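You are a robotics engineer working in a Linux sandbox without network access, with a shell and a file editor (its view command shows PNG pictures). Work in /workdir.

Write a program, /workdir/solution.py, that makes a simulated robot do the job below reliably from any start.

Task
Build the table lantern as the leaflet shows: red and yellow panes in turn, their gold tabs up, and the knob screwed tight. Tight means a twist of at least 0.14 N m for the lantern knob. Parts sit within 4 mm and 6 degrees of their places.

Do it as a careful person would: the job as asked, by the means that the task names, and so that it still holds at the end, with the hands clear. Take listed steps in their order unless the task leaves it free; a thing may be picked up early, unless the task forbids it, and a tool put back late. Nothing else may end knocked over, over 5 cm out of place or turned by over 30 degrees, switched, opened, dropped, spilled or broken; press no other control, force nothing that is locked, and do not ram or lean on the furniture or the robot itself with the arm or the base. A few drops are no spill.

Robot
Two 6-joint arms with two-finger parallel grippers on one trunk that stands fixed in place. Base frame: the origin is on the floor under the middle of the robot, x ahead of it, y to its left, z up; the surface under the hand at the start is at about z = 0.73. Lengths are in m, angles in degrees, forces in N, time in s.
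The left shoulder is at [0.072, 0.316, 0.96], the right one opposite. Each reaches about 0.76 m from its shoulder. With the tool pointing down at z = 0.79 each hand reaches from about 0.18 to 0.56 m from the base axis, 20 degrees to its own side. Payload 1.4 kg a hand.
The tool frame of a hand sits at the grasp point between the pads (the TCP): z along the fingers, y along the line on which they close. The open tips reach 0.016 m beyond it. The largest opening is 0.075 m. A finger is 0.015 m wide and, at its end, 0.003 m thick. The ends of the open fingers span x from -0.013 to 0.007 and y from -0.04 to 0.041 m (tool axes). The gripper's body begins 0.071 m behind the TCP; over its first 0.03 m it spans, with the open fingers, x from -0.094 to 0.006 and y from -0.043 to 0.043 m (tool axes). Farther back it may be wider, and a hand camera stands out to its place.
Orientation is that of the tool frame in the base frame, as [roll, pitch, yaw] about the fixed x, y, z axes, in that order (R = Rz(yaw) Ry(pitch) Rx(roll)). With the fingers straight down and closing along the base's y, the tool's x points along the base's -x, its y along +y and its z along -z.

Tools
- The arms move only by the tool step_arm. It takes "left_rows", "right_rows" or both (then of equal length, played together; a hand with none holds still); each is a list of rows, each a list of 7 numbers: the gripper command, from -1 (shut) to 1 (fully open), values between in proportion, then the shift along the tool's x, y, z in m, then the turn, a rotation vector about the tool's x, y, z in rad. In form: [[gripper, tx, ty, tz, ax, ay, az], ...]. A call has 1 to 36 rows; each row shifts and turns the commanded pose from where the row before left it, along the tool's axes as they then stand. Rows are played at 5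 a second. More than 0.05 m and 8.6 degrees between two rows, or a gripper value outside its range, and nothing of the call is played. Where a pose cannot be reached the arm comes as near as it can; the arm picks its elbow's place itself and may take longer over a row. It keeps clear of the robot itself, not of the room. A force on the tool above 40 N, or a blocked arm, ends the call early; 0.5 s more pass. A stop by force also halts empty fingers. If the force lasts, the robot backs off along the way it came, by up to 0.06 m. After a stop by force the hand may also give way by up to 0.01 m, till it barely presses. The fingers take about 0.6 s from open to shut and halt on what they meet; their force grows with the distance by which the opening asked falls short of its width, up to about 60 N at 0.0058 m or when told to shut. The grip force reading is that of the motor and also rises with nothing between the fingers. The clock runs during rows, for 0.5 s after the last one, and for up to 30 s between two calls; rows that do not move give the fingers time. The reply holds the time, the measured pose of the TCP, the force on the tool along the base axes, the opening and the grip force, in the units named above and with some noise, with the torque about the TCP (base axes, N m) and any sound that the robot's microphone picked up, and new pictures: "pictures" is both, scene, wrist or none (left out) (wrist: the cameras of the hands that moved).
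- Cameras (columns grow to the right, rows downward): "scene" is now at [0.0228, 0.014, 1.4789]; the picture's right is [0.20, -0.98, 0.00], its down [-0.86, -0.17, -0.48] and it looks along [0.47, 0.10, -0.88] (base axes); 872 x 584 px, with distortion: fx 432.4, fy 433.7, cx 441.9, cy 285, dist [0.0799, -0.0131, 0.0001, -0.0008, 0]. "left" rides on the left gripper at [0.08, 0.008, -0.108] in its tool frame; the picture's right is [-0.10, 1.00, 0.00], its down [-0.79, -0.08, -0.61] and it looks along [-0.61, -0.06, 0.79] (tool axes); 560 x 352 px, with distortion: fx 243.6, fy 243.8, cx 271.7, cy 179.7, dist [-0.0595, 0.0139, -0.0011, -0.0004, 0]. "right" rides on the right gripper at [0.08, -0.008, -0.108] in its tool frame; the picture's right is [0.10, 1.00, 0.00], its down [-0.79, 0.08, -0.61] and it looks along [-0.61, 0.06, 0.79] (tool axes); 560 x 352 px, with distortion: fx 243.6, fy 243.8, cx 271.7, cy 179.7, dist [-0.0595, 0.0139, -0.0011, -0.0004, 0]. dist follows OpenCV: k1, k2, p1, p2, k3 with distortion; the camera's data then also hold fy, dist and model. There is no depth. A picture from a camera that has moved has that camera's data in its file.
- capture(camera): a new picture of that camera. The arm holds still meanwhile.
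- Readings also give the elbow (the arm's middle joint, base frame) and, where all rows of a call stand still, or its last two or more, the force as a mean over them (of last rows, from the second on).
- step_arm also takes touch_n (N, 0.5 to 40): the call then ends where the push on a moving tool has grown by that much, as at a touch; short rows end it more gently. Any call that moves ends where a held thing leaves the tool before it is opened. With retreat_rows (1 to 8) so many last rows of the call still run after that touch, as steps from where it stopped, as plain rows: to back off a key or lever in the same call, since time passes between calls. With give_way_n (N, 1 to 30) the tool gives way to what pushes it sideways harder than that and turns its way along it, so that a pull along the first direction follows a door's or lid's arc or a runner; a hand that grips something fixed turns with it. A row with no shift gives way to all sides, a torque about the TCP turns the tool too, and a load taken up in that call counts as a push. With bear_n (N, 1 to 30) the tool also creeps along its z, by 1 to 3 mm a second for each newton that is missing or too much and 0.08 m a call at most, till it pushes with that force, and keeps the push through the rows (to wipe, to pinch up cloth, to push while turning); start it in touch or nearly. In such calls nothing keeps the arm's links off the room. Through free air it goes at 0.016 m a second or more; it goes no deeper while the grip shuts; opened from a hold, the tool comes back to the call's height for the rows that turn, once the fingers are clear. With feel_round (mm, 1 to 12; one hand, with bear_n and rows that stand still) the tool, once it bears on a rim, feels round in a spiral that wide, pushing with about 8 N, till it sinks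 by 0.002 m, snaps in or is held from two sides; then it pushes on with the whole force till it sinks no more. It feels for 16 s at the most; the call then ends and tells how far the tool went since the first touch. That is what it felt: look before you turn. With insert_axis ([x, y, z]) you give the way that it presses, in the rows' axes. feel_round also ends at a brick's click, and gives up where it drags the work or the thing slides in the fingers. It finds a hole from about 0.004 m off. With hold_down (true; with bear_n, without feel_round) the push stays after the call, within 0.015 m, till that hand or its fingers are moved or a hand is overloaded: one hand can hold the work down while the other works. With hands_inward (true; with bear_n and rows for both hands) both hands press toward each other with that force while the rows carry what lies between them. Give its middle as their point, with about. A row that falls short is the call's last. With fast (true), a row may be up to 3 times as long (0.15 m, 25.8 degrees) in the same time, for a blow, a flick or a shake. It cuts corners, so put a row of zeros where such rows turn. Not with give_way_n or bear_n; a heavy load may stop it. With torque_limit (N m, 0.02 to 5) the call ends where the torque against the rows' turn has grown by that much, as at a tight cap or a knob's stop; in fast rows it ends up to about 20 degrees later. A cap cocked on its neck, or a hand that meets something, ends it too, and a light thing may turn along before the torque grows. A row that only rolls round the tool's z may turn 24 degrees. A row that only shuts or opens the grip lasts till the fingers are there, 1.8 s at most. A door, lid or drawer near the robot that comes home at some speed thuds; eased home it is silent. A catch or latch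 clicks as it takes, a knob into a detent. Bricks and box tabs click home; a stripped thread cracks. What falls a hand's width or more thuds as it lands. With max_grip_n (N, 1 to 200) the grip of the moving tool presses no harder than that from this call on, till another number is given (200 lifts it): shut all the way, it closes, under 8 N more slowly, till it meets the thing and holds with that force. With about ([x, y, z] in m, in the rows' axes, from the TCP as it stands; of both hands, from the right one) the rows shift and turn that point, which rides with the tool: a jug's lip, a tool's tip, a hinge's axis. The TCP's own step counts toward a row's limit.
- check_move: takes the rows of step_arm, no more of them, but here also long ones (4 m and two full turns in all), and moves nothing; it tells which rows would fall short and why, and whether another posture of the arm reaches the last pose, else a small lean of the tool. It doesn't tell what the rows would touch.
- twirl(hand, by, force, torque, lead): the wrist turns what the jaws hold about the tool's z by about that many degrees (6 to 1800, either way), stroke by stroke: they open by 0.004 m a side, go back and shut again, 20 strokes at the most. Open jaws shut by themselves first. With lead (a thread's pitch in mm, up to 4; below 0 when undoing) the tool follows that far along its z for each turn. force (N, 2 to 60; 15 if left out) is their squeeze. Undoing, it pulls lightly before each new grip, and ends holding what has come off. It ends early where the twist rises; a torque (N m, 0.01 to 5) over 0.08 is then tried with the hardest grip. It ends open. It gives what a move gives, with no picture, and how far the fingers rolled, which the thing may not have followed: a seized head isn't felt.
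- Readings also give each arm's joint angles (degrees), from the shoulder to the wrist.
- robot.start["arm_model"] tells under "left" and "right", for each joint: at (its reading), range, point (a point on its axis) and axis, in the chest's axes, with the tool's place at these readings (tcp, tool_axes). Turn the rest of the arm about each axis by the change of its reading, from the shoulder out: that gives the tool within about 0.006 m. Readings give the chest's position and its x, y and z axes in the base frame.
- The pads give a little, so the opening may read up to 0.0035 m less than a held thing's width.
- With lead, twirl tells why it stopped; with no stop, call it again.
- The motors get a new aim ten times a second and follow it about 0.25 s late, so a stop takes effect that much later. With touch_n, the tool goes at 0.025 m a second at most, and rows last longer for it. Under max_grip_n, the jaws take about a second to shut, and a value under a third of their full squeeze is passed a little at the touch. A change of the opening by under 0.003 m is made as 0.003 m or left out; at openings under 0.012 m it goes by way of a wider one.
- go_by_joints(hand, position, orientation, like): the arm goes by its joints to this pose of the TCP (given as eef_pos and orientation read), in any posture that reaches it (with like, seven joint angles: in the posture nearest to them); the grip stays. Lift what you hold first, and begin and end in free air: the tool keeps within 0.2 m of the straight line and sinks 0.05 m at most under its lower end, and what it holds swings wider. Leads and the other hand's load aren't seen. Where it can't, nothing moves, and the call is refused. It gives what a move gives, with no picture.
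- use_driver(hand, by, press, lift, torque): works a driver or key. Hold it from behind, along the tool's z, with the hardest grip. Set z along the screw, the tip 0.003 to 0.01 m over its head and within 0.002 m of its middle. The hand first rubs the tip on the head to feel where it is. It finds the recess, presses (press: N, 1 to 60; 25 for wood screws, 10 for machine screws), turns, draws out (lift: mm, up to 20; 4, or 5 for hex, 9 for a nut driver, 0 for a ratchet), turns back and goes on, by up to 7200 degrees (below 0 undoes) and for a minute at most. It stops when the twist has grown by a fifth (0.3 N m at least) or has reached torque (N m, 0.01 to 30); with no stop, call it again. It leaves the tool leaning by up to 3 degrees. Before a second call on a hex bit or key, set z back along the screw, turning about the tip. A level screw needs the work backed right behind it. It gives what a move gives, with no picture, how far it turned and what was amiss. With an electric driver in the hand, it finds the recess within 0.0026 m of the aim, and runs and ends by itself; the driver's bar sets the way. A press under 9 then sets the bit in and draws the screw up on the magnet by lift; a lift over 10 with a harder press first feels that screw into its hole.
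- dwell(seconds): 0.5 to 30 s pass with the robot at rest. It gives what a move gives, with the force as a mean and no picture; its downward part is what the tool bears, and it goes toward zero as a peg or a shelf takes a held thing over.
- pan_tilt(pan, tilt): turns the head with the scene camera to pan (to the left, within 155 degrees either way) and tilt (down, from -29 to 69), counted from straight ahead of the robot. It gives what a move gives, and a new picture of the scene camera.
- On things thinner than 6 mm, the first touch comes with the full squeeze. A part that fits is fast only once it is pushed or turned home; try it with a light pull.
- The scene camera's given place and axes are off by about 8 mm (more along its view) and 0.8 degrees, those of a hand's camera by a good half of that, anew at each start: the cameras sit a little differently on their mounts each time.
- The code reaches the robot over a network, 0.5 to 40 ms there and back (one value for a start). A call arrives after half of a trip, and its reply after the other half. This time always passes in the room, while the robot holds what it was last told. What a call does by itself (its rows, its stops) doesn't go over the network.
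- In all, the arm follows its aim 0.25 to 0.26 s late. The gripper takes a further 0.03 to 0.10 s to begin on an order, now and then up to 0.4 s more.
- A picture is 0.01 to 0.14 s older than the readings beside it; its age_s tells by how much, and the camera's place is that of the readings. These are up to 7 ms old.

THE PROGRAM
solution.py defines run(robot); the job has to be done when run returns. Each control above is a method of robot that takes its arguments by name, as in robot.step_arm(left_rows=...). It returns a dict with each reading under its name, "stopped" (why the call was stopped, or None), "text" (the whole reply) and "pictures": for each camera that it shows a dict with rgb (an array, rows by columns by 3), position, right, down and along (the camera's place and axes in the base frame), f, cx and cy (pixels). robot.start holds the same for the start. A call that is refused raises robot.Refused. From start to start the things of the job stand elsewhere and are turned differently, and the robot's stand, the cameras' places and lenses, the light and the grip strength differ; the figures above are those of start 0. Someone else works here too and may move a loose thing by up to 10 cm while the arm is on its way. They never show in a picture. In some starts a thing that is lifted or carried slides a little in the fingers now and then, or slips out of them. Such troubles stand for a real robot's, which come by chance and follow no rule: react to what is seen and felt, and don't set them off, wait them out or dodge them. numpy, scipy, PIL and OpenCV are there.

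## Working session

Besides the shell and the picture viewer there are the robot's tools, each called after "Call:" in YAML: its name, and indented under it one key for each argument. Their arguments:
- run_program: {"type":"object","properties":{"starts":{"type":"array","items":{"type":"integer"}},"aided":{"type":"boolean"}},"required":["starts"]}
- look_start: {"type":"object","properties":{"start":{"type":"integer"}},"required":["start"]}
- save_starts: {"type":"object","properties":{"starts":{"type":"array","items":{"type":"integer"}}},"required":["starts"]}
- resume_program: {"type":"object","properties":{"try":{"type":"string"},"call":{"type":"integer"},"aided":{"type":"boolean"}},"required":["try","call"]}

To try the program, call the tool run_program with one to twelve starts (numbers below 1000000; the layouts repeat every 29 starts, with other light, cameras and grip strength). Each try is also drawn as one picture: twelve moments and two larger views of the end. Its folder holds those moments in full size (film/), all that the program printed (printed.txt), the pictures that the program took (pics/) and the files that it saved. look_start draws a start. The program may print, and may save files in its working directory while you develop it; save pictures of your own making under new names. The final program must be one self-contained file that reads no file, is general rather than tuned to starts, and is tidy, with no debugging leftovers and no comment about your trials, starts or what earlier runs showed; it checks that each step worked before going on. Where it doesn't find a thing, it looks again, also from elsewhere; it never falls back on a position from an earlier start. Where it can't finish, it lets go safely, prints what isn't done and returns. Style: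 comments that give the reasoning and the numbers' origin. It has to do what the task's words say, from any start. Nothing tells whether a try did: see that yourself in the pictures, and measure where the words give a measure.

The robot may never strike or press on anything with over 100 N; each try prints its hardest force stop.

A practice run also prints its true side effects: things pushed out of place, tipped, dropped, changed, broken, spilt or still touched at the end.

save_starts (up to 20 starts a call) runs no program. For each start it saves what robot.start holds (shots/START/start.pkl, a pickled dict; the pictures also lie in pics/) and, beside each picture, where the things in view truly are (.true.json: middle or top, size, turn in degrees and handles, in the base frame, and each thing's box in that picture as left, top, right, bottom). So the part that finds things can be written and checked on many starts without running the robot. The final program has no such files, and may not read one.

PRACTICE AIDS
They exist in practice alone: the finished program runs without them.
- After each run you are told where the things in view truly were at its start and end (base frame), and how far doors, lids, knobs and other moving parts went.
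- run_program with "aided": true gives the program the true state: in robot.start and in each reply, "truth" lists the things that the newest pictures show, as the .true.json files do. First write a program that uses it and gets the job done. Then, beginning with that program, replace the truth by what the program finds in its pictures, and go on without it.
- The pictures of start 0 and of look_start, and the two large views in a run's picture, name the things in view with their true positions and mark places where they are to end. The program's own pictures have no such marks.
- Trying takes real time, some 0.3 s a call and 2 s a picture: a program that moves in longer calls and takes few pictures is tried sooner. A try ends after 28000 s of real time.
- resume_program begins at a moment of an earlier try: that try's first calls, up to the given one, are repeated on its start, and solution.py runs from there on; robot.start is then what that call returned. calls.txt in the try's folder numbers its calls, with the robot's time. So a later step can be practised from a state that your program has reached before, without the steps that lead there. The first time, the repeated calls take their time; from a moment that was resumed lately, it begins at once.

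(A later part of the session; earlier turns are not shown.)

```bash
cd /workdir; cat src/f_belief* src/g_arm*
```

```text
# ---------------------------------------------------------------- what is known, and how well

FIXED = np.zeros((6, 6))


class Belief:
    """One Kalman filter over the errors of all things, cameras and arms.

    The readings are off by up to 6 degrees and the fits are about a millimetre wide, so every
    picture serves both to place the things in it and to calibrate the arm that took it.
    """

    SIZE = 220

    def __init__(self):
        self.cover = np.zeros((self.SIZE, self.SIZE))
        self.members = []

    def enrol(self, member, cover):
        start = self.members[-1].block.stop if self.members else 0
        member.block = slice(start, start + len(cover))
        self.members.append(member)
        self.loosen(member.block, cover)

    def save(self):
        return self.cover.copy(), [dict(vars(member)) for member in self.members]

    def restore(self, saved):
        self.cover = saved[0].copy()
        for member, values in zip(self.members, saved[1]):
            vars(member).update(values)

    def loosen(self, block, cover):
        self.cover[block, block] += cover

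    def recast(self, block, jacobian):
        """Makes a block's errors a linear function of all present errors."""
        self.cover[block] = jacobian @ self.cover
        self.cover[:, block] = self.cover @ jacobian.T

    def learn(self, jacobian, surprise, noise):
        shared = self.cover @ jacobian.T
        gain = np.linalg.solve(jacobian @ shared + noise, shared.T).T
        self.cover -= gain @ shared.T
        self.cover = (self.cover + self.cover.T) / 2
        for member in self.members:
            member.correct(gain[member.block] @ surprise)


class Thing:
    """A part, a holder or a camera, posed in its parent: the room (None), another thing or an arm."""

    def __init__(self, belief, name, shape=None, parent=None, T=EYE, cover=FIXED):
        self.belief, self.name, self.shape, self.parent, self.T = belief, name, shape, parent, T
        self.slip = FIXED       # how it may be found shifted without warning
        self.lost = False
        belief.enrol(self, cover)

    def put(self, parent, T, cover, slip=FIXED):
        """Gives it a new pose that owes nothing to the old one."""
        self.parent, self.T, self.slip, self.lost = parent, T, slip, False
        self.belief.recast(self.block, np.zeros((6, Belief.SIZE)))
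        self.belief.loosen(self.block, cover)

    def pass_to(self, parent, cover, slip):
        """Gives it a new parent where it stands; cover is what the change may do to its pose."""
        T = self.world()
        self.belief.recast(self.block, adjoint(inv(T)) @ (self.jacobian() - parent.jacobian()))
        self.belief.loosen(self.block, cover)
        self.parent, self.T, self.slip = parent, inv(parent.world()) @ T, slip

    def world(self):
        return self.parent.world() @ self.T if self.parent else self.T

    def jacobian(self):
        """Its motion in the room's axes for each error in the filter."""
        J = self.parent.jacobian() if self.parent else np.zeros((6, Belief.SIZE))
        J[:, self.block] = adjoint(self.world())
        return J

    def correct(self, step):
        self.T = nudge(self.T, step)


def edge_slopes(view, T, points, normals):
    """How far each edge point moves across its edge, in pixels, for each small step of the pose."""
    seen = apply(T, points)
    pixels = view.project(seen)
    slope = np.stack([((view.project(seen + 1e-5 * axis) - pixels) * normals).sum(axis=1) for axis in T[:3, :3].T], axis=1) / 1e-5
    return np.c_[slope, np.cross(points, slope)]


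class Fit:
    """The pose of a shape in a picture, found near a forecast T whose covariance is `cover`."""

    def __init__(self, view, shape, T, cover, hiders):
        self.view, self.forecast = view, T
        self.cover = cover + doubt(0.05, 0.02)
        self.step, self.information = np.zeros(6), np.zeros((6, 6))
        self.share = self.length = 0.0
        points, tangents = visible_edges(view, shape, T, hiders)
        if len(points) < 15:
            return
        _, normals, lengths = edge_pixels(view, T, points, tangents)
        slopes = edge_slopes(view, T, points, normals)
        blur = np.percentile(np.sqrt(((slopes @ self.cover) * slopes).sum(axis=1)), 90)
        if blur > 1.2:
            self.search(points, normals, lengths, blur)
            points, tangents = visible_edges(view, shape, self.pose(), hiders)
        if len(points) >= 15:
            self.refine(points, tangents)

    def pose(self):
        return nudge(self.forecast, self.step)

    def search(self, points, normals, lengths, blur):
        """Breeds random poses toward the best overlap with ever sharper edge maps."""
        random = np.random.default_rng(0)
        chosen = np.argsort(random.random(len(points)) / np.minimum(lengths, 2.5))[:240]
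        points, normals = points[chosen], normals[chosen]
        root = np.linalg.cholesky(self.cover)
        draws = random.normal(size=(int(min(400 * blur, 5000)), 6))
        draws[0] = 0
        for reach, kept in [(9, 100), (9, 60), (5, 40), (5, 30), (3, 30), (3, 20), (1, 20), (1, 10)]:
            if reach > 1.5 * blur + 1.5:
                continue
            steps = draws @ root.T
            turned = points @ Rotation.from_rotvec(steps[:, 3:]).as_matrix().transpose(0, 2, 1)
            pixels = self.view.project(apply(self.forecast, turned + steps[:, None, :3]).astype(np.float32))
            score = self.view.edge_score(pixels, normals[None], reach).mean(axis=1) - 0.003 * (draws ** 2).sum(axis=1)
            best = draws[np.argsort(-score)[:kept]]
            a, b, c = best[random.integers(kept, size=(3, 500))]
            draws = np.vstack([best, a + 0.6 * (b - c)])
        self.step = root @ draws[0]

    def refine(self, points, tangents):
        """Draws each edge point to the nearest edge in the picture, by robust least squares.

        Blur and gloss shift all edges toward the dark by up to half a pixel. That shift is fitted
        too, for on a slender part it would pass for several millimetres of distance.
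        """
        prior, bias = np.linalg.inv(self.cover), 0.0
        for reach in (3, 2.5, 2, 2, 1.5, 1.5):
            T = self.pose()
            pixels, normals, lengths = edge_pixels(self.view, T, points, tangents)
            distance, strength, lighter = self.view.nearest_edges(pixels, normals, reach)
            slopes = edge_slopes(self.view, T, points, normals)
            lengths = np.minimum(lengths, 2.5)
            # Neighbouring points err alike, so each 2.5 pixels of edge count with an error of 1 pixel.
            miss = distance - bias * lighter
            weight = strength * lengths / 2.5 / (1 + (4 * miss / reach) ** 2)
            to_bias = weight * lighter / (weight @ lighter ** 2 + 1 / 0.4 ** 2)
            weighted = slopes.T * weight - np.outer(slopes.T @ (weight * lighter), to_bias)
            self.information = weighted @ slopes
            change = np.linalg.solve(self.information + prior, weighted @ distance - prior @ self.step)
            self.step, bias = self.step + change, to_bias @ (distance - slopes @ change)
        self.bias = bias
        self.seen = points[strength > 0.2]
        self.length = lengths.sum()
        self.share = lengths[(np.abs(miss) < 0.7) & (strength > 0.2)].sum() / self.length

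    def reading(self):
        """What the picture alone says: the step from the forecast, and its covariance."""
        faint = 1e-4 * np.linalg.inv(self.cover)
        noise = np.linalg.inv(self.information + faint)
        step = self.step + noise @ np.linalg.solve(self.cover, self.step)
        # Shading and small errors of the shapes leave an outline off by 0.3 mm and 0.3 pixels, however
        # long it is. That tells most on the distance and the tilt, which are judged by its size.
        middle = self.seen.mean(axis=0)
        sight = middle - inv(self.pose())[:3, 3]
        size = np.linalg.norm(np.cross(self.seen - middle, unit(sight)), axis=1).mean()
        error = np.hypot(0.3 * MM, 0.3 * np.linalg.norm(sight) / self.view.focal[0])
        depth = np.r_[sight * error / size, 0, 0, 0]
        return step, noise + np.outer(depth, depth) + doubt(0.3, 0.6 * error / size / DEG, pose(middle))


# ---------------------------------------------------------------- the arms

def euler_pose(place, angles):
    return pose(place, Rotation.from_euler('xyz', angles, degrees=True).as_matrix())


def read_pose(reply, side):
    return euler_pose(reply[side + '_eef_pos'], reply[side + '_orientation'])


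class Arm:
    """An arm as it truly stands, given its readings and the errors learnt so far."""

    # Errors of the six joints, in degrees: prior mean and spread, from fits of pictures to readings.
    # The rows multiply: 1, the gravity torque (N m), its sign, the last direction of travel, and 1
    # again for a rest that holds only while the posture changes little.
    ERRORS = np.array([[0, 0, 0, 1.5, 0, 0], [0, .047, .02, .35, .6, 0], [0, 0, 0, .1, .1, 0],
                       [-.15, -.045, 0, -.03, -.06, -.07], [0, 0, 0, 0, 0, 0]]) * DEG
    SPREADS = np.array([[.7, .7, .7, 2.2, 2.2, 2.2], [0, .03, .04, .2, .4, 0], [0, 0, 0, .1, .1, .05],
                        [.05, .04, .03, .04, .05, .06], [.08, .08, .08, .12, .15, .15]]) * DEG
    MASSES = [0, 1.3, 0.9, 0.45, 0.4, 0.7]      # kg, carried beyond each joint
    STIFFNESS = np.array([80, 80, 110, 14, 10, 10])      # N m / rad, from pressing on the table
    LINKS = [link_shape(264, 38, 38), link_shape(252, 35, 70), link_shape(74, 35, 70)]
    WRIST = wrist_shape()

    def __init__(self, belief, start, side):
        self.belief, self.side = belief, side
        self.linkage = Linkage(start, side)
        self.base = Thing(belief, 'base', T=pose(self.linkage.base + mm(5, 0, 0), -0.6 * DEG * Y), cover=doubt([6, 4, 4], [.4, .6, .3]))
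        self.errors = self.ERRORS.copy()
        belief.enrol(self, np.diag(self.SPREADS.ravel() ** 2))
        self.command = read_pose(start, side)
        self.q = self.linkage.joints(self.command)
        self.gap, self.grip, self.twist = start[side + '_finger_gap'], 1.0, 0.0
        self.travel = np.zeros(6)
        self.holding, self.span, self.weight = None, 0.0, 0.0      # of a held thing: its Grip, the gap on it, its weight
        # How far the command has to lead a joint that moves backward or forward; refined in use.
        self.lead = np.array([[-.25, -.6, -.58, -.46, -.38, -.4], [.25, .47, .5, .38, .38, .4]]) * DEG
        self.mount = inv(self.command) @ View(start['pictures'][side]).read
        self.camera = Thing(belief, side, parent=self, T=self.mount, cover=doubt([3, 2.5, 4.5], 0.35))

    def factors(self, q, travel):
        T, points, axes = self.linkage.frames(q)
        ends = np.concatenate([points[..., 1:, :], T[..., None, :3, 3]], axis=-2)
        moments = (points + ends) / 2 * np.c_[self.MASSES]
        beyond = np.cumsum(moments[..., ::-1, :], axis=-2)[..., ::-1, :] - points * np.c_[np.cumsum(self.MASSES[::-1])[::-1]]
        torque = (np.cross(beyond, -9.81 * Z) * axes).sum(axis=-1)
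        return np.stack(np.broadcast_arrays(1.0, torque, np.tanh(torque / 0.05), travel, 1.0), axis=-2)

    def bent(self, q, travel=None):
        """True joint angles for read ones."""
        return q + (self.factors(q, self.travel if travel is None else travel) * self.errors).sum(axis=-2)

    def sag(self, q):
        """The joints' give under each newton that hangs from the tool, with the sign that makes up for it."""
        T, points, axes = self.linkage.frames(q)
        return np.cross(axes, T[:3, 3] - points)[:, 2] / self.STIFFNESS

    def friction(self, q):
        """Each joint's friction against its usual one: the shoulder's grows with the torque on it, some 5.5 N m."""
        torque = abs(self.factors(q, self.travel)[1, 1]) + self.weight * abs(self.sag(q)[1]) * self.STIFFNESS[1]
        return np.array([1, (2.1 + torque) / 7.6, 1, 1, 1, 1])

    def stoop(self, place):
        """The change of the joints, by the shoulder alone, that lowers a place by 1 m; and the way that the place takes."""
        _, points, axes = self.linkage.frames(self.q)
        way = np.cross(axes[1], place - points[1])
        return -np.eye(6)[1] / way[2], unit(way)

    def shift(self):
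        return self.base.T @ pose(-self.linkage.base)

    def world(self, q=None):
        return self.shift() @ self.linkage.tool(self.bent(self.q if q is None else q))

    def joints_for(self, T, travel=None):
        """The readings at which the tool is truly at T (... x 4 x 4)."""
        q = true = self.linkage.joints(inv(self.shift()) @ T)
        for _ in range(2):
            q = q + true - self.bent(q, travel)
        return q

    def jacobian(self):
        _, points, axes = self.linkage.frames(self.bent(self.q))
        twists = adjoint(self.shift()) @ np.c_[np.cross(points, axes), axes].T
        J = self.base.jacobian()
        J[:, self.block] = np.hstack([twists * factor for factor in self.factors(self.q, self.travel)])
        return J

    def correct(self, step):
        self.errors = self.errors + step.reshape(self.errors.shape)

    def moved(self, path):
        """Takes note of joint readings passed on the way, the last being the present one."""
        change = np.linalg.norm(path[-1] - self.q)
        for q in path:
            self.travel = np.clip(self.travel + (q - self.q) / (0.25 * DEG), -1, 1)
            self.q = q
        kept, rest = np.exp(-change / (40 * DEG)), slice(self.block.stop - 6, self.block.stop)
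        self.errors[-1] *= kept
        self.belief.cover[rest] *= kept
        self.belief.cover[:, rest] *= kept
        self.belief.loosen(rest, np.diag(self.SPREADS[-1] ** 2) * (1 - kept ** 2))

    def bodies(self, q=None, gap=None):
        """(shape, pose in the room) of the jaws, the wrist and the three links."""
        T, points, axes = self.linkage.frames(self.bent(self.q if q is None else q))
        places = [T, T]
        for a, b in zip(points[1:4], points[2:5]):
            places.append(pose(a, np.c_[np.cross(axes[1], unit(b - a)), axes[1], unit(b - a)]))
        shapes = [jaw_shape(round((self.gap if gap is None else gap) / MM)), self.WRIST] + self.LINKS
        return [(shape, self.shift() @ place) for shape, place in zip(shapes, places)]
```

```bash
cd /workdir; cat src/h_eyes*
```

```text
# ---------------------------------------------------------------- looking

class Trouble(Exception):
    """A step did not go as planned; the caller looks again and retries or gives up."""

    def __init__(self, message, suspect=None):
        super().__init__(message)
        self.suspect = suspect      # a thing that, seen from near, was not where it was thought to be


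class Part(Thing):
    """A thing on the table. It counts as lost until a picture has shown it."""

    def __init__(self, belief, name):
        self.kind = KINDS[name]
        super().__init__(belief, name, self.kind.shape)
        self.lost, self.fitted = True, 0        # fitted: the number of its seat on the lantern, from 1
        self.haunts = []        # (parent, pose) of seats that it may have dropped into
        self.mirages = []       # places where the head took it to be, and a hand did not find it
        self.tints = []

    def astray(self):
        """Whether it is lost, or sits on something that is."""
        return self.lost or isinstance(self.parent, Part) and self.parent.astray()

    def root(self):
        """What carries it on the table, or itself."""
        return self.parent.root() if isinstance(self.parent, Part) else self

    def middle(self):
        return apply(self.world(), self.shape.corners.mean(axis=0))

    def rests(self):
        """Its ways to lie on the table, turned in steps of some 6 mm at its ends, nearest to how it lay."""
        poses = []
        for rest in self.kind.rests:
            upright = tilt_of(rest) < 1 * DEG
            period = self.kind.period * DEG if upright else 2 * np.pi
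            radius = np.linalg.norm(apply(rest, self.shape.corners)[:, :2], axis=1).max()
            count = int(period * np.clip(radius, 0.025, 0.14) / (8 * MM)) + 1
            poses += [pose(turn=(upright * yaw_of(self.world()) + period * ((k + 0.5) / count - 0.5)) * Z) @ rest
                      for k in range(count)]
        return poses

    def adrift(self, T, shift, turn):
        """Covariance of its pose T when it may be shifted (mm) and turned (degrees) flat on the table."""
        spins_unseen = self.kind.period == 0 and tilt_of(T) < 45 * DEG
        return doubt([shift, shift, 0.15], [0.05, 0.05, 0 if spins_unseen else turn], inv(T) @ flat(T))

    def lay(self, T, shift, turn):
        """Notes that it lies on the table at T, give or take so many mm and degrees."""
        self.put(None, T, self.adrift(T, shift, turn), self.adrift(T, 4, 10 if self.name == 'knob' else 3))

    def lose(self):
        """Notes that its place is unknown; the last one is kept, to begin the search there."""
        if self.parent and not isinstance(self.parent, Arm):
            self.haunts = self.haunts + [(self.parent, self.T)]
        self.put(None, self.world(), FIXED)
        self.lost = True

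    def seat(self, parent, T):
        """Notes that it sits in a seat of the parent. A part that hangs on a rim shows as a slip."""
        shift, turn = ([1, .5, .3], [1.3, .3, .5]) if parent.name == 'rack' else self.kind.joint.play
        self.put(parent, T, doubt(shift, turn), doubt([2, 2, 5], [2.5, 2.5, 2 * (self.kind.period > 0)]))


class Eyes:
    """What stands where, as the three cameras tell it."""

    TRUNK, GROUND = trunk_shape(), ground_shape()
    HEAD_DOUBT = doubt([5, 5, 12], 0.7)
    ENOUGH = 50             # pixels of outline; less could be matched by chance

    def __init__(self, robot):
        self.robot = robot
        self.belief = Belief()
        self.arms = self.left, self.right = [Arm(self.belief, robot.start, side) for side in ('left', 'right')]
        self.head = Thing(self.belief, 'scene', T=View(robot.start['pictures']['scene']).read, cover=self.HEAD_DOUBT)
        self.table = pose([0.55, 0, TABLE])     # the middle of its top
        # The large things come first: once found, they explain the pixels in which small ones might be fancied.
        names = ['foot', 'roof', 'crown', 'rack', 'stand', 'leaflet'] + 6 * ['pane'] + 6 * ['post'] + ['candle', 'knob']
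        self.things = [Part(self.belief, name) for name in names]
        self.foot, self.roof, self.crown, self.rack, self.stand, self.leaflet = self.things[:6]
        self.panes, self.posts = self.things[6:12], self.things[12:18]
        self.candle, self.knob = self.things[18:]
        for part, holder, seat in zip(self.panes + self.posts, 6 * [self.rack] + 6 * [self.stand], BAYS + COLLARS):
            part.seat(holder, seat)
            part.slip = FIXED

    def other(self, arm):
        return self.arms[arm is self.left]

    def held(self, arm):
        return next((thing for thing in self.things if thing.parent is arm), None)

    def known(self):
        """The things whose places are known."""
        return [thing for thing in self.things if not thing.astray()]

    def family(self, thing):
        """A thing and all that sits on it."""
        return [thing] + [each for child in self.things if child.parent is thing for each in self.family(child)]

    @staticmethod
    def skins(things):
        """Points all over these things, in the room."""
        return np.vstack([np.zeros((1, 3))] + [apply(thing.world(), thing.shape.skin) for thing in things])

    def hiders(self, camera, skip):
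        """All that may stand between a camera and the things in `skip`, in the camera's frame."""
        back = inv(camera.world())
        hiders = [(thing.shape, back @ thing.world(), 0) for thing in self.known() if thing not in skip]
        for arm in self.arms:
            own = camera.parent is arm
            hiders += [(shape, back @ T, 0.7 * MM if own else 4 * MM) for shape, T in arm.bodies()[:1 if own else None]]
        return hiders + [(self.TRUNK, back, 0)] * (camera is self.head)

    def forecast(self, camera, thing):
        """A thing's pose in a camera's frame, and how that pose depends on the filter's errors."""
        T = thing.world()
        return inv(camera.world()) @ T, adjoint(inv(T)) @ (thing.jacobian() - camera.jacobian())

    @staticmethod
    def joined(things):
        """The things as one shape, in the frame of the first."""
        return Group([(thing.shape, inv(things[0].world()) @ thing.world()) for thing in things])

    def match(self, view, camera, things, share, noise=FIXED, guess=FIXED):
        """Fits things as one in a picture, and learns from it if that share of their outline shows.

        noise is added to the fit's own. guess is added to the doubt of a pose that was itself read off the picture.
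        """
        T, jacobian = self.forecast(camera, things[0])
        fit = Fit(view, self.joined(things), T, jacobian @ self.belief.cover @ jacobian.T, self.hiders(camera, things))
        if fit.length >= self.ENOUGH and fit.share >= share:
            step, own_noise = fit.reading()
            self.belief.loosen(things[0].block, guess)
            self.belief.learn(jacobian, step, own_noise + noise)
        return fit

    def locate(self, views, thing):
        """Matches a thing in (camera, picture) pairs. True: found; False: not there; None: the pictures do not tell."""
        def attempt():
            fits = [self.match(view, camera, [thing], thing.kind.share) for camera, view in views]
            fits = [fit for fit in fits if fit.length >= self.ENOUGH]
            matched = sum(fit.share * fit.length for fit in fits)
            return matched / sum(fit.length for fit in fits) if fits else np.nan, matched

        before = self.belief.save()
        share, matched = attempt()
        if share < 0.8 and thing.slip.any():
            # It may have slipped. A looser fit always gains a little, so it must gain clearly, and not by hiding.
            after = self.belief.save()
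            self.belief.restore(before)
            self.belief.loosen(thing.block, thing.slip)
            looser, more = attempt()
            if looser > max(share + 0.07, thing.kind.share + 0.03) and more > 1.05 * matched:
                share = looser
            else:
                self.belief.restore(after)
        if share >= thing.kind.share:
            for camera, view in views if thing in self.panes else []:
                self.see_colour(view, camera, thing)
            return True
        return False if share < thing.kind.share - 0.12 else None

    def see_colour(self, view, camera, pane):
        """Notes green over red in a pane's ground colour, where neither its frame nor a neighbour blurs into it."""
        T = inv(camera.world()) @ pane.world()
        if 4.3 * MM * abs(unit(T[:3, 3]) @ T[:3, 1]) * view.focal[0] / np.linalg.norm(T[:3, 3]) > 1:
            hiders = [(shape, place, margin + 2 * MM) for shape, place, margin in self.hiders(camera, [pane])]
            points, _ = visible_edges(view, self.GROUND, T, hiders)
            red, green, _ = view.smooth[view.index(view.project(apply(T, points)))].T
            pane.tints = pane.tints + list(green / (red + 0.01))

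    def picture(self, camera):
        view = View(self.robot.capture(camera=camera.name)['pictures'][camera.name])
        arm = camera.parent
        if arm:
            arm.moved([arm.linkage.joints(view.read @ inv(arm.mount))])
            self.orient(view, camera)
        return view

    def orient(self, view, camera):
        """A hand camera that may be far off is first set right by all things at once, which cannot be mistaken."""
        things = [thing for thing in self.known() if thing.parent not in self.arms]
        if things and (camera.jacobian() @ self.belief.cover @ camera.jacobian().T)[3:, 3:].trace() > (1.2 * DEG) ** 2:
            self.match(view, camera, things, 0.3, doubt(2.5, 0.5))

    def look(self, cameras, things):
        """Takes pictures and locates the things in them, in this order."""
        views = [(camera, self.picture(camera)) for camera in cameras]
        return {thing: self.locate(views, thing) if thing in self.known() else None for thing in things}

    def see_fingers(self, arm, view):
        """The fingers' outline in the hand's picture tells where the camera sits on its mount."""
        jacobian = np.zeros((6, Belief.SIZE))
        jacobian[:, arm.camera.block] = -adjoint(arm.camera.T)
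        fit = Fit(view, jaw_shape(round(arm.gap / MM)), inv(arm.camera.T), jacobian @ self.belief.cover @ jacobian.T, [])
        if fit.share > 0.45:
            self.belief.learn(jacobian, *fit.reading())

    # ------------------------------------------------------------ finding things anew

    def find_table(self):
        """Turns the head to the table and returns its picture. The window's rails look like the far edge, so several distances are tried."""
        view = View(self.robot.pan_tilt(pan=0, tilt=58)['pictures']['scene'])
        self.head.put(None, view.read, self.HEAD_DOUBT)
        fits = [Fit(view, table_shape(), inv(view.read) @ pose([x, 0, TABLE]), doubt([20, 80, 12], [0.7, 0.7, 2]), self.hiders(self.head, []))
                for x in np.arange(0.42, 0.7, 0.05)]
        best = max(fits, key=lambda fit: fit.share)
        if best.share < 0.4:
            raise Trouble('the table does not show')
        self.table = flat(view.read @ best.pose())
        return view

    def grid(self, step, margin):
        """Places on the table, at least `margin` from its edges."""
        x, y = (np.arange(margin - size / 2, size / 2 - margin, step) for size in TABLE_SIZE)
        return apply(self.table, np.stack(np.broadcast_arrays(x[:, None], y, 0), axis=-1).reshape(-1, 3))

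    def find(self, view, camera, thing):
        """Seeks a thing, with all that sits on it, in the seats it has been near and all over the table."""
        family, before, options = self.family(thing), self.belief.save(), []
        shape = self.joined(family)
        search = Search(view, camera.world(), self.grid(7 * MM, -20 * MM), self.hiders(camera, family))
        others = self.skins([each for each in self.known() if each not in family])
        for parent, T in thing.haunts + [(None, T) for T in search.poses(shape, thing.rests())]:
            if parent:
                thing.seat(parent, T)
                self.belief.loosen(thing.block, thing.slip)
            else:
                thing.lay(T, 5, 10 if thing is self.knob else 4)
            fit = self.match(view, camera, family, thing.kind.share, guess=FIXED if parent else thing.adrift(T, 60, 30))
            filled = 1 if parent else search.fills(apply(fit.pose(), shape.skin))
            apart = parent or thing.shape.distance(apply(inv(thing.world()), others)).min() > -5 * MM
            if camera is self.head and any(np.linalg.norm(thing.middle() - place) < 10 * MM for place in thing.mirages):
                apart = False
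            # The shorter an outline, the more of it may be matched by chance.
            if fit.length >= self.ENOUGH and fit.share >= thing.kind.share + 1.3 / np.sqrt(fit.length) and filled > 0.65 and apart:
                options.append((fit.share * filled ** 2 * fit.length ** 0.3, self.belief.save()))
            self.belief.restore(before)
        if options:
            self.belief.restore(max(options, key=lambda option: option[0])[1])
        return bool(options)

    def survey(self, view, camera):
        """Seeks the lost things in a picture and checks the loose ones; returns those that miss from their places on the table."""
        missing = []
        for thing in self.things:
            if thing.lost:
                self.find(view, camera, thing)
            elif not (thing.fitted or thing.parent in self.arms or thing.astray()):
                if self.locate([(camera, view)], thing) is False and not thing.parent:
                    missing.append(thing)
        return missing
```

```bash
cd /workdir; cat src/i_moves*
```

```text
# ---------------------------------------------------------------- moving

class Moves(Eyes):
    """Brings the hands to true poses, through friction and sag, and clear of all that is known."""

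    # Folded over its own base, an arm hides nothing from the head and keeps off the furniture beside it.
    PARK = np.array([45, -40, 115, 80, 0, 0]) * DEG

    def note(self, arm, reply, path=()):
        """Takes in the readings after a move along a path of joint angles."""
        for each in self.arms:
            q = each.linkage.joints(read_pose(reply, each.side))
            each.moved([*path[:-1], q] if each is arm else [q])
            each.gap, each.twist = reply[each.side + '_finger_gap'], reply[each.side + '_wrist_torque'][2]
        thing = self.held(arm)
        if thing and abs(arm.gap - arm.span) > 3.2 * MM:
            thing.lose()
            arm.weight = 0.0
            raise Trouble('the %s slipped out of the fingers' % thing.name)

    def play(self, arm, aims, path=(), **options):
        """Commands joint angles, one set to a row; a step that is too long for a row is split."""
        rows = []
        for T in arm.linkage.tool(np.array(aims)):
            way = step_between(arm.command, T)
            for left in range(int(max(np.linalg.norm(way[:3]) / 0.048, np.linalg.norm(way[3:]) / (8.4 * DEG))) + 1, 0, -1):
                step = (step_between(arm.command, T) / left).round(4)       # as the robot reads it, lest the sums drift apart
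                rows.append([float(arm.grip), *step.tolist()])
                arm.command = nudge(arm.command, step)
        for first in range(0, len(rows), 36):
            reply = self.robot.step_arm(**{arm.side + '_rows': rows[first:first + 36]}, **options)
            if reply['stopped'] or 'out of reach' in reply['text']:
                self.note(arm, reply)
                raise Trouble(reply['stopped'] or 'the %s arm fell short' % arm.side)
        self.note(arm, reply, path)

    def follow(self, arm, path):
        """Leads the joints along a list of readings, each by as much as friction and load hold it back.

        A joint that is to stay is aimed at the middle of its friction, where it does not creep.
        Returns how far each joint fell short, and how far it last ran one way.
        """
        anchor, aims, run = arm.q, [], np.zeros(6)
        for q in path:
            step = np.where(np.abs(q - anchor) > 0.07 * DEG, q - anchor, 0)
            run = np.where(step * run < 0, 0, run) + step
            anchor = anchor + step
            lead = np.where(run > 0, arm.lead[1], np.where(run < 0, arm.lead[0], arm.lead.mean(axis=0)))
            lead = lead * (1 - np.array([.5, 0, .4, .6, .4, .4]) * np.exp(-np.abs(run) / (0.25 * DEG)))     # tiny moves meet less of it
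            aims.append(np.clip(anchor + lead * arm.friction(q) + arm.weight * arm.sag(q), Linkage.LOW, Linkage.HIGH))
        self.play(arm, aims + aims[-1:], path)
        return anchor - arm.q, run

    @staticmethod
    def adapt(arm, short, run):
        """Learns from how far the joints fell short after a move through free air."""
        for way, moved in enumerate([run < -1 * DEG, run > 1 * DEG]):
            arm.lead[way] += 0.2 * np.clip(short, -0.4 * DEG, 0.4 * DEG) * moved

    def trace(self, arm, poses):
        """Moves the tool through true poses, of which the first is about the present one."""
        path = arm.joints_for(poses)
        if arm.linkage.room(path[1:]).min() < -1 * DEG:
            raise Trouble('out of reach of the %s arm' % arm.side)
        travel = np.where(np.abs(path[-1] - arm.q) > 0.1 * DEG, np.sign(path[-1] - path[-2]), arm.travel)
        return self.follow(arm, list(arm.joints_for(poses[1:], travel)))

    def line(self, arm, T, pace=10 * MM, free=True):
        """Moves the tool straight to a true pose, by `pace` a row; not free: it may bear on something."""
        start = arm.world()
        way = gap_between(start, T)
        count = int(max(np.linalg.norm(way[:3]) / pace, np.linalg.norm(way[3:]) / (3 * DEG))) + 1
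        outcome = self.trace(arm, np.array([pose(start[:3, 3] + share * way[:3], rot(share * way[3:]) @ start[:3, :3])
                                            for share in np.arange(count + 1) / count]))
        if free:
            self.adapt(arm, *outcome)

    def settle(self, arm, T, points, tolerance, slack=Z):
        """Corrects until points that ride on the tool stand where pose T would put them, less exactly along `slack`.

        A joint that is moved comes to rest some 0.15 degrees off at random, so each correction
        uses only those joints that gain more than they spoil.
        """
        weights, damping, extra = np.eye(3) - 0.7 * np.outer(slack, slack), 0.06 ** 2 * len(points), np.zeros(6)
        for attempt in range(12):
            now = apply(arm.world(), points)
            miss = ((apply(T, points) - now) @ weights).ravel()
            if np.abs(miss).max() < tolerance * (1 + 0.08 * attempt):
                return
            _, pivots, axes = arm.linkage.frames(arm.q)
            levers = (np.cross(axes[:, None], now - pivots[:, None]) @ weights).reshape(6, -1).T
            options = []
            for used in list(itertools.product([0, 1], repeat=6))[1:]:
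                A = levers * used
                step = np.linalg.solve(A.T @ A + damping * np.eye(6), A.T @ miss)
                options.append((np.sum((miss - A @ step) ** 2) + np.sum((0.1 * DEG * A) ** 2) + damping * step @ step, step))
            step = min(options, key=lambda option: option[0])[1]
            sense = np.sign(step)
            step = step + arm.bent(arm.q) - arm.bent(arm.q, np.where(sense, sense, arm.travel))
            step += sense * 0.07 * DEG * (np.abs(step) < 0.07 * DEG)
            before, extra = arm.q, extra * (extra * sense > 0)
            self.follow(arm, [before + step + extra])
            # A joint that stuck is asked for more the next time.
            extra = np.where(np.abs(arm.q - before) < 0.3 * np.abs(step), extra + 0.15 * DEG * sense, 0)

    def relax(self, arm):
        """Takes the strain off the joints where they stand."""
        self.follow(arm, [arm.q])

    def open_jaws(self, arm, opening):
        grip = 2 * opening / JAW_SPAN - 1
        if grip != arm.grip:
            arm.grip = grip
            self.play(arm, [arm.linkage.joints(arm.command)] * 2)

    def shut_jaws(self, arm, squeeze):
        arm.grip = -1.0
        self.play(arm, [arm.linkage.joints(arm.command)] * 3, max_grip_n=squeeze)

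    def sync(self, arm):
        """Makes the robot's commanded pose the present one, which rows then count from."""
        T = arm.linkage.tool(arm.q)
        place, angles = T[:3, 3].round(4), Rotation.from_matrix(T[:3, :3]).as_euler('xyz', degrees=True).round(1)
        reply = self.robot.go_by_joints(hand=arm.side, position=place.tolist(), orientation=angles.tolist())
        arm.command = euler_pose(place, angles)
        self.note(arm, reply)

    # ------------------------------------------------------------ finding a way

    def fixtures(self, skip=None):
        """Points on the robot's trunk and on all things at rest."""
        return np.vstack([self.TRUNK.skin, self.skins([thing for thing in self.known() if thing.parent not in self.arms and thing is not skip])])

    def obstacles(self, arm):
        """Points on all that this arm must not touch."""
        other = self.other(arm)
        return np.vstack([self.fixtures(), self.skins([thing for thing in self.things if thing.parent is other])]
                         + [apply(T, shape.skin) for shape, T in other.bodies()])

    def clearance(self, arm, q, points, gap=None, laden=True):
        """Distance of the arm and its load from the points, the table and the furniture beside it, up to 60 mm."""
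        bodies, thing, least = arm.bodies(q, gap), self.held(arm), 60 * MM
        if thing and laden:
            load = bodies[0][1] @ thing.T
            least = min(least, *(shape.distance(apply(inv(T) @ load, thing.shape.skin)).min() for shape, T in bodies[2:4]))
            bodies.append((thing.shape, load))
        for shape, T in bodies:
            corners = apply(T, shape.corners)
            low, high = corners.min(axis=0), corners.max(axis=0)
            beside = TABLE_SIZE[1] / 2 + 0.1 - np.abs(corners[:, 1] - self.table[1, 3]).max()
            least = min(least, low[2] - TABLE, beside)
            near = points[((points > low - least) & (points < high + least)).all(axis=1)]
            if len(near):
                least = min(least, shape.distance(apply(inv(T), near)).min())
        return least

    @staticmethod
    def between(arm, a, b):
        """Readings from a to b, at most 25 mm and 5 degrees apart at the tool."""
        T = arm.linkage.tool(np.linspace(a, b, 21))
        turns = Rotation.from_matrix(T[1:, :3, :3] @ T[:-1, :3, :3].transpose(0, 2, 1)).magnitude()
        count = 20 * max(np.linalg.norm(np.diff(T[:, :3, 3], axis=0), axis=1).max() / (25 * MM), turns.max() / (5 * DEG))
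        return list(np.linspace(a, b, int(count) + 2)[1:])

    def route(self, arm, goal):
        """Readings that lead to the goal clear of everything: straight in the joints, or by raised poses."""
        points, ends = self.obstacles(arm), [arm.q, goal]
        margins = [(self.clearance(arm, q, points) - 2 * MM, arm.world(q)[:3, 3]) for q in ends]

        def free(a, b):
            # On the move the tool is up to 15 mm off its way; near the ends the way may be as tight as they are.
            for q in self.between(arm, a, b):
                here = arm.world(q)[:3, 3]
                needed = min(22 * MM, *(margin + 0.1 * np.linalg.norm(here - place) for margin, place in margins))
                if self.clearance(arm, q, points) < needed:
                    return False
            return True

        # Chains of stops grow from both ends in turn, upward at first and ever more at random, until two meet.
        random, trees = np.random.default_rng(0), [[[q]] for q in ends]
        for attempt in range(300):
            side = attempt % 2
            chain = trees[side][-1]
            for other in sorted(trees[1 - side], key=len)[:4]:
                if free(chain[-1], other[-1]):
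                    stops = (other + chain[::-1]) if side else (chain + other[::-1])
                    return [q for a, b in zip(stops, stops[1:]) for q in self.between(arm, a, b) + [b]]
            tree, wild = trees[1 - side], min(1, attempt / 12)
            for _ in range(30):
                chain = tree[random.integers(len(tree))]
                T = arm.world(chain[-1])
                T = pose(T[:3, 3] + random.uniform(0.02, 0.1) * Z + wild * (random.normal(0, 0.04, 3) - 0.02 * X),
                         rot(wild * random.normal(0, 0.15, 3)) @ T[:3, :3])
                q = arm.joints_for(T)
                if arm.linkage.room(q) > 2 * DEG and T[2, 3] < 1.25 and free(chain[-1], q):
                    tree.append(chain + [q])
                    break
        raise Trouble('no free way for the %s arm' % arm.side)

    def travel(self, arm, T):
        q = arm.joints_for(T)
        if arm.linkage.room(q) < -1 * DEG:
            raise Trouble('out of reach of the %s arm' % arm.side)
        self.adapt(arm, *self.follow(arm, self.route(arm, q)))

    def back_off(self, arm):
        """Lifts the hand straight up, as far as it can, until it and its load are clear of the parts."""
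        points = self.fixtures()
        for _ in range(7):
            T = raised(arm.world(), 30 * MM)
            gains = self.clearance(arm, arm.q, points) < 12 * MM and T[2, 3] < 1.08
            if gains and arm.linkage.room(arm.joints_for(T)) > 0:
                self.line(arm, T, 5 * MM, free=False)

    def park(self, arm):
        """Folds the arm away, though less far if its load needs the room."""
        points = self.obstacles(arm)
        options = [self.PARK * [np.sign(arm.linkage.base[1]), 1, 1, 1, 1, 1] + ahead * DEG * np.array([0, 1, -.7, -.3, 0, 0]) for ahead in (0, 15, 30, 45)]
        q = max(options, key=lambda q: min(self.clearance(arm, q, points), 30 * MM))
        if np.abs(arm.q - q).max() > 3 * DEG:
            self.follow(arm, self.route(arm, q))

    # ------------------------------------------------------------ posting a hand's camera

    def watch(self, arm, target, dip, across=None, busy=(), wanted=()):
        """Posts an idle arm where its camera sees a place from about `dip` above; False if it cannot.

        across: a heading that the line of sight should cross; busy: (shape, pose) pairs to keep clear of;
        wanted: points that should not be hidden.
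        """
        tools = [arm.world()]
        for facing, slope, distance in itertools.product(AROUND, (-25, -15, -5, 5, 15), np.arange(0.23, 0.5, 0.05)):
            down = dip + slope * DEG
            sight = np.cos(down) * heading(facing * DEG) - np.sin(down) * Z
            # The camera sees past the fingers best some 18 degrees off the tool's axis.
            tools.append(grasp(target - distance * sight, facing * DEG, 72 * DEG - down) @ pose(-arm.mount[:3, 3]))
        tools = np.array(tools)
        q, cameras = arm.joints_for(tools), tools @ arm.mount
        sights = target - cameras[:, :3, 3]
        # Near is sharp; the elbow should stay over the robot's own platform; staying put saves a move.
        merits = -2 * np.abs(np.linalg.norm(sights, axis=1) - 0.27) - 0.7 * np.abs(np.arcsin(-unit(sights)[:, 2]) - dip)
        merits -= 0.3 * np.maximum(np.sign(arm.linkage.base[1]) * q[:, 0], 0) + 0.3 * np.maximum(-q[:, 1], 0)
        if across is not None:
            merits += np.abs(np.sin(np.arctan2(sights[:, 1], sights[:, 0]) - across))
        x, y, z = apply(inv(cameras[0]), target)
        merits[0] += 0.12 if abs(x) < 0.35 * z and -0.55 * z < y < -0.1 * z and z < 0.5 else -np.inf
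        merits[arm.linkage.room(q) < 3 * DEG] = -np.inf
        points = np.vstack([self.obstacles(arm)] + [apply(T, shape.skin) for shape, T in busy])
        screens = Group([(thing.shape, thing.world()) for thing in self.known() if thing.parent not in self.arms] + [(self.TRUNK, EYE)])
        best, best_merit = None, -np.inf
        for each in np.argsort(-merits):
            if merits[each] <= best_merit:
                break
            # What stands within a hand's breadth of the target belongs to the view.
            blocked, *hidden = screens.hides(np.array([target - 0.13 * unit(sights[each]), *wanted]), cameras[each, :3, 3], 3 * MM)
            merit = merits[each] - 0.6 * sum(hidden) / max(len(hidden), 1)
            if not blocked and merit > best_merit and self.clearance(arm, q[each], points, JAW_SPAN) > (40 if each else 33) * MM:
                best, best_merit = each, merit
        if best is None:
            return False
        if best:
            self.travel(arm, tools[best])
        self.open_jaws(arm, JAW_SPAN)
        return True

    def peer(self, target, dip=55 * DEG, across=None):
        """Looks down on a place with the nearest idle hand that can, and checks all that shows."""
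        for arm in sorted(self.arms, key=lambda arm: np.linalg.norm(arm.linkage.base - target)):
            if not self.held(arm) and self.watch(arm, target, dip, across):
                view = self.picture(arm.camera)
                self.survey(view, arm.camera)
                return view, arm.camera
        return None
```

```bash
cd /workdir; cat src/j_hands*
```

```text
# ---------------------------------------------------------------- taking, fitting and setting down

# hold: the tool's pose in the part's frame; goal: which of the goals on offer.
Plan = namedtuple('Plan', 'arm grip hold goal')


class Hands(Moves):
    """Picks parts up and brings them into their seats or onto the table."""

    # The corners of the hand that come nearest to the table: fingertips, body, camera.
    KEEL = mm((6, 0, 15), (-7, 0, 15), (-94, 0, -65), (92, 0, -95), (111, 0, -120))
    HOVER = 70 * MM         # the look before a grasp is from this high, where the fingers clear a post's top
    LEAD_IN = 15 * MM       # a part is brought to this height over its first touch

    # ------------------------------------------------------------ choosing how

    def ease(self, arm, grip, poses, heights):
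        """How well an arm can have each hold on a part at these poses and heights, in radians; -inf: not at all."""
        tools = poses[..., None, :, :] @ grip.holds
        true = inv(arm.shift()) @ tools
        room = np.min([arm.linkage.room(arm.linkage.joints(raised(true, h)) - arm.errors[0]) for h in heights], axis=0)
        lowest = (tools[..., 2, :3] @ self.KEEL.T).min(axis=-1) + tools[..., 2, 3] + heights[0]
        able = (room > 2 * DEG) & (lowest > TABLE + 1.5 * MM) & (np.abs(tools[..., 2, 1]) < 0.3)
        lean = np.abs(np.arccos(-tools[..., 2, 2].clip(-1, 1)) - grip.tilt * DEG)
        return np.where(able, np.minimum(room, 15 * DEG) + 0.1 * room - 0.25 * lean, -np.inf)

    def ways(self, thing, T):
        """(arm, grip, ease of each hold) for taking a thing that stands at T (... x 4 x 4, all upright or all lying)."""
        grips = thing.kind.grips if T[..., 2, 2].mean() > 0.7 else thing.kind.side_grips
        return [(arm, grip, self.ease(arm, grip, T, (0, self.HOVER))) for arm in self.arms for grip in grips]

    def present_ways(self, thing):
        """The ways to take a thing as it stands now; a thing in the hand stays there."""
        if thing.parent in self.arms:
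            return [(thing.parent, thing.parent.holding._replace(holds=inv(thing.T)[None]), np.array([20 * DEG]))]
        return self.ways(thing, thing.world())

    def heights(self, thing):
        """The heights over its seat at which a part must be within reach."""
        joint = thing.kind.joint
        return np.linspace(joint.rest, joint.entry + self.LEAD_IN, 3)

    def prospect(self, ways, goals, heights):
        """The ease of the best way to one of the goals, by reach alone."""
        return np.max([np.minimum(take, self.ease(arm, grip, goals, heights).max(axis=-2)).max(axis=-1)
                       for arm, grip, take in ways], axis=0)

    def choose(self, thing, goals, heights, worth=0):
        """The plan that leaves the joints most room and the hand clear at both ends, or None."""
        options = []
        for arm, grip, take in self.present_ways(thing):
            put = self.ease(arm, grip, goals, heights)
            merits = np.minimum(take, put) + 0.3 * (take + put) + np.reshape(worth, (-1, 1))
            options += [(merits[goal, hold], Plan(arm, grip, grip.holds[hold], goal)) for goal, hold in np.argwhere(np.isfinite(merits))]
        points, rooms = self.fixtures(thing), {}

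        def room(plan, T, heights):
            tool = T @ plan.hold
            key = (plan.arm, plan.grip.opening, heights[-1], (tool.round(3) + 0.0).tobytes())
            if key not in rooms:
                rooms[key] = min(self.clearance(plan.arm, plan.arm.joints_for(raised(tool, h)), points, plan.grip.opening, False)
                                 for h in heights)
            return rooms[key]

        # Up to 8 mm, each millimetre of room for the hand counts like a degree and a half of the joints'.
        best, best_merit = None, -np.inf
        for merit, plan in sorted(options, key=lambda option: -option[0]):
            if merit < best_merit or len(rooms) > 1200:
                break
            at_take = 8 * MM if thing.parent is plan.arm else room(plan, thing.world(), np.linspace(0, self.HOVER, 3))
            if at_take > 0.5 * MM:
                both = np.minimum([at_take, room(plan, goals[plan.goal], heights)], 8 * MM)
                merit -= 1.5 * DEG * (16 - both.sum() / MM)
                if both.min() > 0.5 * MM and merit > best_merit:
                    best, best_merit = plan, merit
        return best

    def free_poses(self, thing, rest, step, turns):
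        """Poses in which a thing can rest on the table clear of all others, with these headings."""
        corners = apply(rest, thing.shape.corners)
        places = self.grid(step, 0)
        poses = np.array([pose(place, turn * Z) for place in places[places[:, 0] < 0.62] for turn in turns])
        others = self.fixtures(thing)
        rim = corners[ConvexHull(corners[:, :2]).vertices]
        rim = np.vstack([rim, (rim + np.roll(rim, 1, axis=0)) / 2, rim / 2])
        rims = rim @ poses[:, :3, :3].transpose(0, 2, 1) + poses[:, None, :3, 3]
        clear = cKDTree(others[others[:, 2] < TABLE + 0.2, :2]).query(rims[..., :2], distance_upper_bound=0.02)[0].min(axis=1) > 15 * MM
        on_top = (np.abs(apply(inv(self.table), rims)[..., :2]) < TABLE_SIZE / 2 - 10 * MM).all(axis=(1, 2))
        return poses[clear & on_top] @ rest

    # ------------------------------------------------------------ doing it

    def marks(self):
        """The large things at rest, by which the cameras keep their bearings."""
        return [thing for thing in self.things[:6] if thing.parent not in self.arms]

    def confirm(self, cameras, things):
        """Looks at the things and at the large ones around; one that is not there ends the step."""
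        seen = self.look(cameras, [mark for mark in self.marks() if mark not in things] + things)
        for thing in things:
            if seen[thing] is False:
                raise Trouble('the %s is not where it was' % thing.name, thing)
        return seen

    def inspect(self, arm, things):
        """Looks with the hand's own camera, which cannot judge distance well, and with the two others across it."""
        return self.confirm([self.other(arm).camera, arm.camera, self.head], things)

    def post(self, arm, thing, hold, poses, heights):
        """Posts the other arm clear of this one's work at the poses, where it sees the last from the side."""
        stops = [raised(T, h) for T in poses for h in (0, heights[-1], self.HOVER)]
        busy = [body for T in stops for body in arm.bodies(arm.joints_for(T @ hold), 60 * MM) + [(thing.shape, T)]]
        target = poses[-1][:3, 3] + (heights[-1] + 0.01) * Z
        tips = thing.kind.joint.points if thing.kind.joint else TIP
        wanted = [point for h in mm(-8, 5, 20) for point in apply(raised(poses[-1], heights[-1] + h), tips)]
        return self.watch(self.other(arm), target, 25 * DEG, yaw_of(poses[-1] @ hold), busy, wanted)

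    def fetch(self, thing, plan, goal, heights):
        """Takes a thing, unless it is in the hand, and holds it over the goal, with the other hand looking on."""
        arm = plan.arm
        posted = self.post(arm, thing, plan.hold, [thing.world(), goal], heights)
        if not posted:
            self.park(self.other(arm))
        if thing.parent is not arm:
            self.take(thing, plan)
        self.travel(arm, raised(goal, heights[-1]) @ inv(thing.T))
        if not posted:
            self.post(arm, thing, plan.hold, [goal], heights)

    def take(self, thing, plan):
        arm, grip, hold, _ = plan
        holder = [thing.parent] if thing.parent else []
        self.open_jaws(arm, grip.opening)
        self.travel(arm, raised(thing.world() @ hold, self.HOVER))
        seen = self.confirm([arm.camera], holder + [thing])[thing]
        self.line(arm, raised(thing.world() @ hold, 25 * MM))
        if not self.confirm([arm.camera], holder + [thing])[thing] and not seen:
            raise Trouble('the %s does not show clearly' % thing.name, thing)
        self.line(arm, thing.world() @ hold, 5 * MM)
        self.settle(arm, thing.world() @ hold, mm((0, -20, 8), (0, 20, 8)), 1.2 * MM)
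        self.relax(arm)
        self.shut_jaws(arm, grip.squeeze)
        # The pads give about a millimetre.
        if abs(arm.gap + 1.2 * MM - grip.width) > 3 * MM:
            self.open_jaws(arm, grip.opening)
            raise Trouble('the fingers did not close on the %s' % thing.name, thing)
        rise = thing.kind.joint.entry + self.LEAD_IN if thing.parent in self.family(self.foot) else thing.kind.rise
        self.grasped(thing, plan)
        self.line(arm, raised(arm.world(), rise), 4 * MM)

    def grasped(self, thing, plan):
        """Notes that a thing is in the hand. The pads centre it and square it to themselves, but it may pivot between them."""
        arm, grip, hold, _ = plan
        thing.haunts = [(thing.parent, thing.T)] if thing.parent else []
        arm.holding, arm.span, arm.weight = grip, arm.gap, thing.kind.weight
        # This frame has y across the pads and z along the thing.
        jaws = pose(apply(hold, PAD[:3, 3]), np.c_[np.cross(hold[:3, 1], Z), hold[:3, 1], Z])
        thing.pass_to(arm, doubt([.5, 4, .5], [4, 1.5, 4 if grip.flat else 1], jaws), doubt([3, 0, 3], [0, 7, 2 * (not grip.flat)], jaws))
        set_by_pads = [1, 3, 5][:2 + grip.flat]
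        jacobian = np.zeros((len(set_by_pads), Belief.SIZE))
        jacobian[:, thing.block] = adjoint(inv(jaws))[set_by_pads]
        self.belief.learn(jacobian, -jacobian[:, thing.block] @ step_between(inv(hold), thing.T),
                          np.diag(spread(0.3, [.5, 0, .4])[set_by_pads] ** 2))

    def let_go(self, arm):
        """Opens the hand on a thing that already counts as resting, and lifts it clear."""
        arm.weight = 0.0
        self.relax(arm)
        self.open_jaws(arm, arm.holding.opening)
        self.line(arm, raised(arm.world(), 30 * MM), 5 * MM)
        self.back_off(arm)

    def put_down(self, thing, goal):
        arm = thing.parent
        self.inspect(arm, [thing])
        # Aimed a little under the table, the soft arm gives the load up to it.
        self.line(arm, raised(goal, -1 * MM - 0.4 * MM * arm.weight) @ inv(thing.T), 3 * MM, free=False)
        thing.lay(pose([*thing.world()[:2, 3], goal[2, 3]], goal[:3, :3]), 3, 3)
        self.let_go(arm)
        self.inspect(arm, [thing])

    def sink(self, thing, base, seat):
        """Lowers a part toward its seat as long as it goes; True if it gets there.

        Pressed hard onto a rim, a leaning tool skids off. So each step asks for little more than the
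        part has reached, and only the middle of a long way, where it is guided, is gone in strides.
        """
        arm, joint = thing.parent, thing.kind.joint

        def height():
            return (inv(base.world() @ seat) @ thing.world())[2, 3]

        push = 0.0
        while height() > joint.rest + 1 * MM:
            before = height()
            if before > joint.entry - 2 * MM:
                way = before - joint.entry + 4 * MM
                self.follow(arm, [arm.q + share * (way + push) * arm.stoop(thing.world()[:3, 3])[0] for share in (0.3, 0.6, 0.8, 1)])
                through = height() < joint.entry - 2 * MM
            else:
                way = min(np.clip(min(2 * (joint.entry - before), before - 16 * MM), 6 * MM, 40 * MM), before - joint.rest + 1.5 * MM)
                self.line(arm, raised(base.world() @ seat, before - way - push) @ inv(thing.T), max(2 * MM, way / 8), free=False)
                through = height() < before - 0.4 * way
            # Friction alone may hold the arm up by 5 mm. So much more is only 1 to 2 N, and tells that from a rim.
            if push and not through:
                break
            push = 0.0 if through else 5 * MM
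        return height() < joint.rest + 2.5 * MM

    def insert(self, thing, base, seat):
        """Brings a held part into its seat on the base, and lets go once the cameras see it there.

        Each joint that moves lands 0.3 degrees off, which is 2 mm at the tip. So the part is lined up on the arc
        that the shoulder alone will lower it along, and the other joints stand still until it has entered.
        """
        arm, joint = thing.parent, thing.kind.joint

        def aim(height):
            mouth = raised(base.world() @ seat, joint.entry - 0.5 * MM)
            change, way = arm.stoop(mouth[:3, 3])
            return arm.world(arm.joints_for(mouth @ inv(thing.T)) - height * change), way

        thing.haunts = thing.haunts[:1] + [(base, seat)]
        self.inspect(arm, [base, thing])
        # The cameras are least sure along the hand's line of sight, so a miss is followed by tries along it.
        for offset in mm(0, 0, 1.3, -1.3, 2.5, -2.5):
            self.line(arm, aim(5 * MM)[0], 4 * MM)
            self.inspect(arm, [base, thing])
            T, way = aim(4 * MM)
            self.settle(arm, pose(offset * heading(yaw_of(T))) @ T, apply(thing.T, joint.points), joint.tolerance, way)
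            for _ in range(2):
                if not self.sink(thing, base, seat):
                    break
                # A part that is pushed up in the fingers, or passes beside its seat, lets the hand sink all the same.
                self.inspect(arm, [base, thing])
                x, y, z = (inv(base.world() @ seat) @ thing.world())[:3, 3]
                if z < joint.rest + 2.5 * MM and np.hypot(x, y) < 6 * MM:
                    thing.seat(base, seat)
                    self.let_go(arm)
                    self.inspect(arm, [base, thing])
                    return
            self.belief.loosen(thing.block, 0.1 * thing.slip)
        raise Trouble('the %s does not go into its seat' % thing.name)
```

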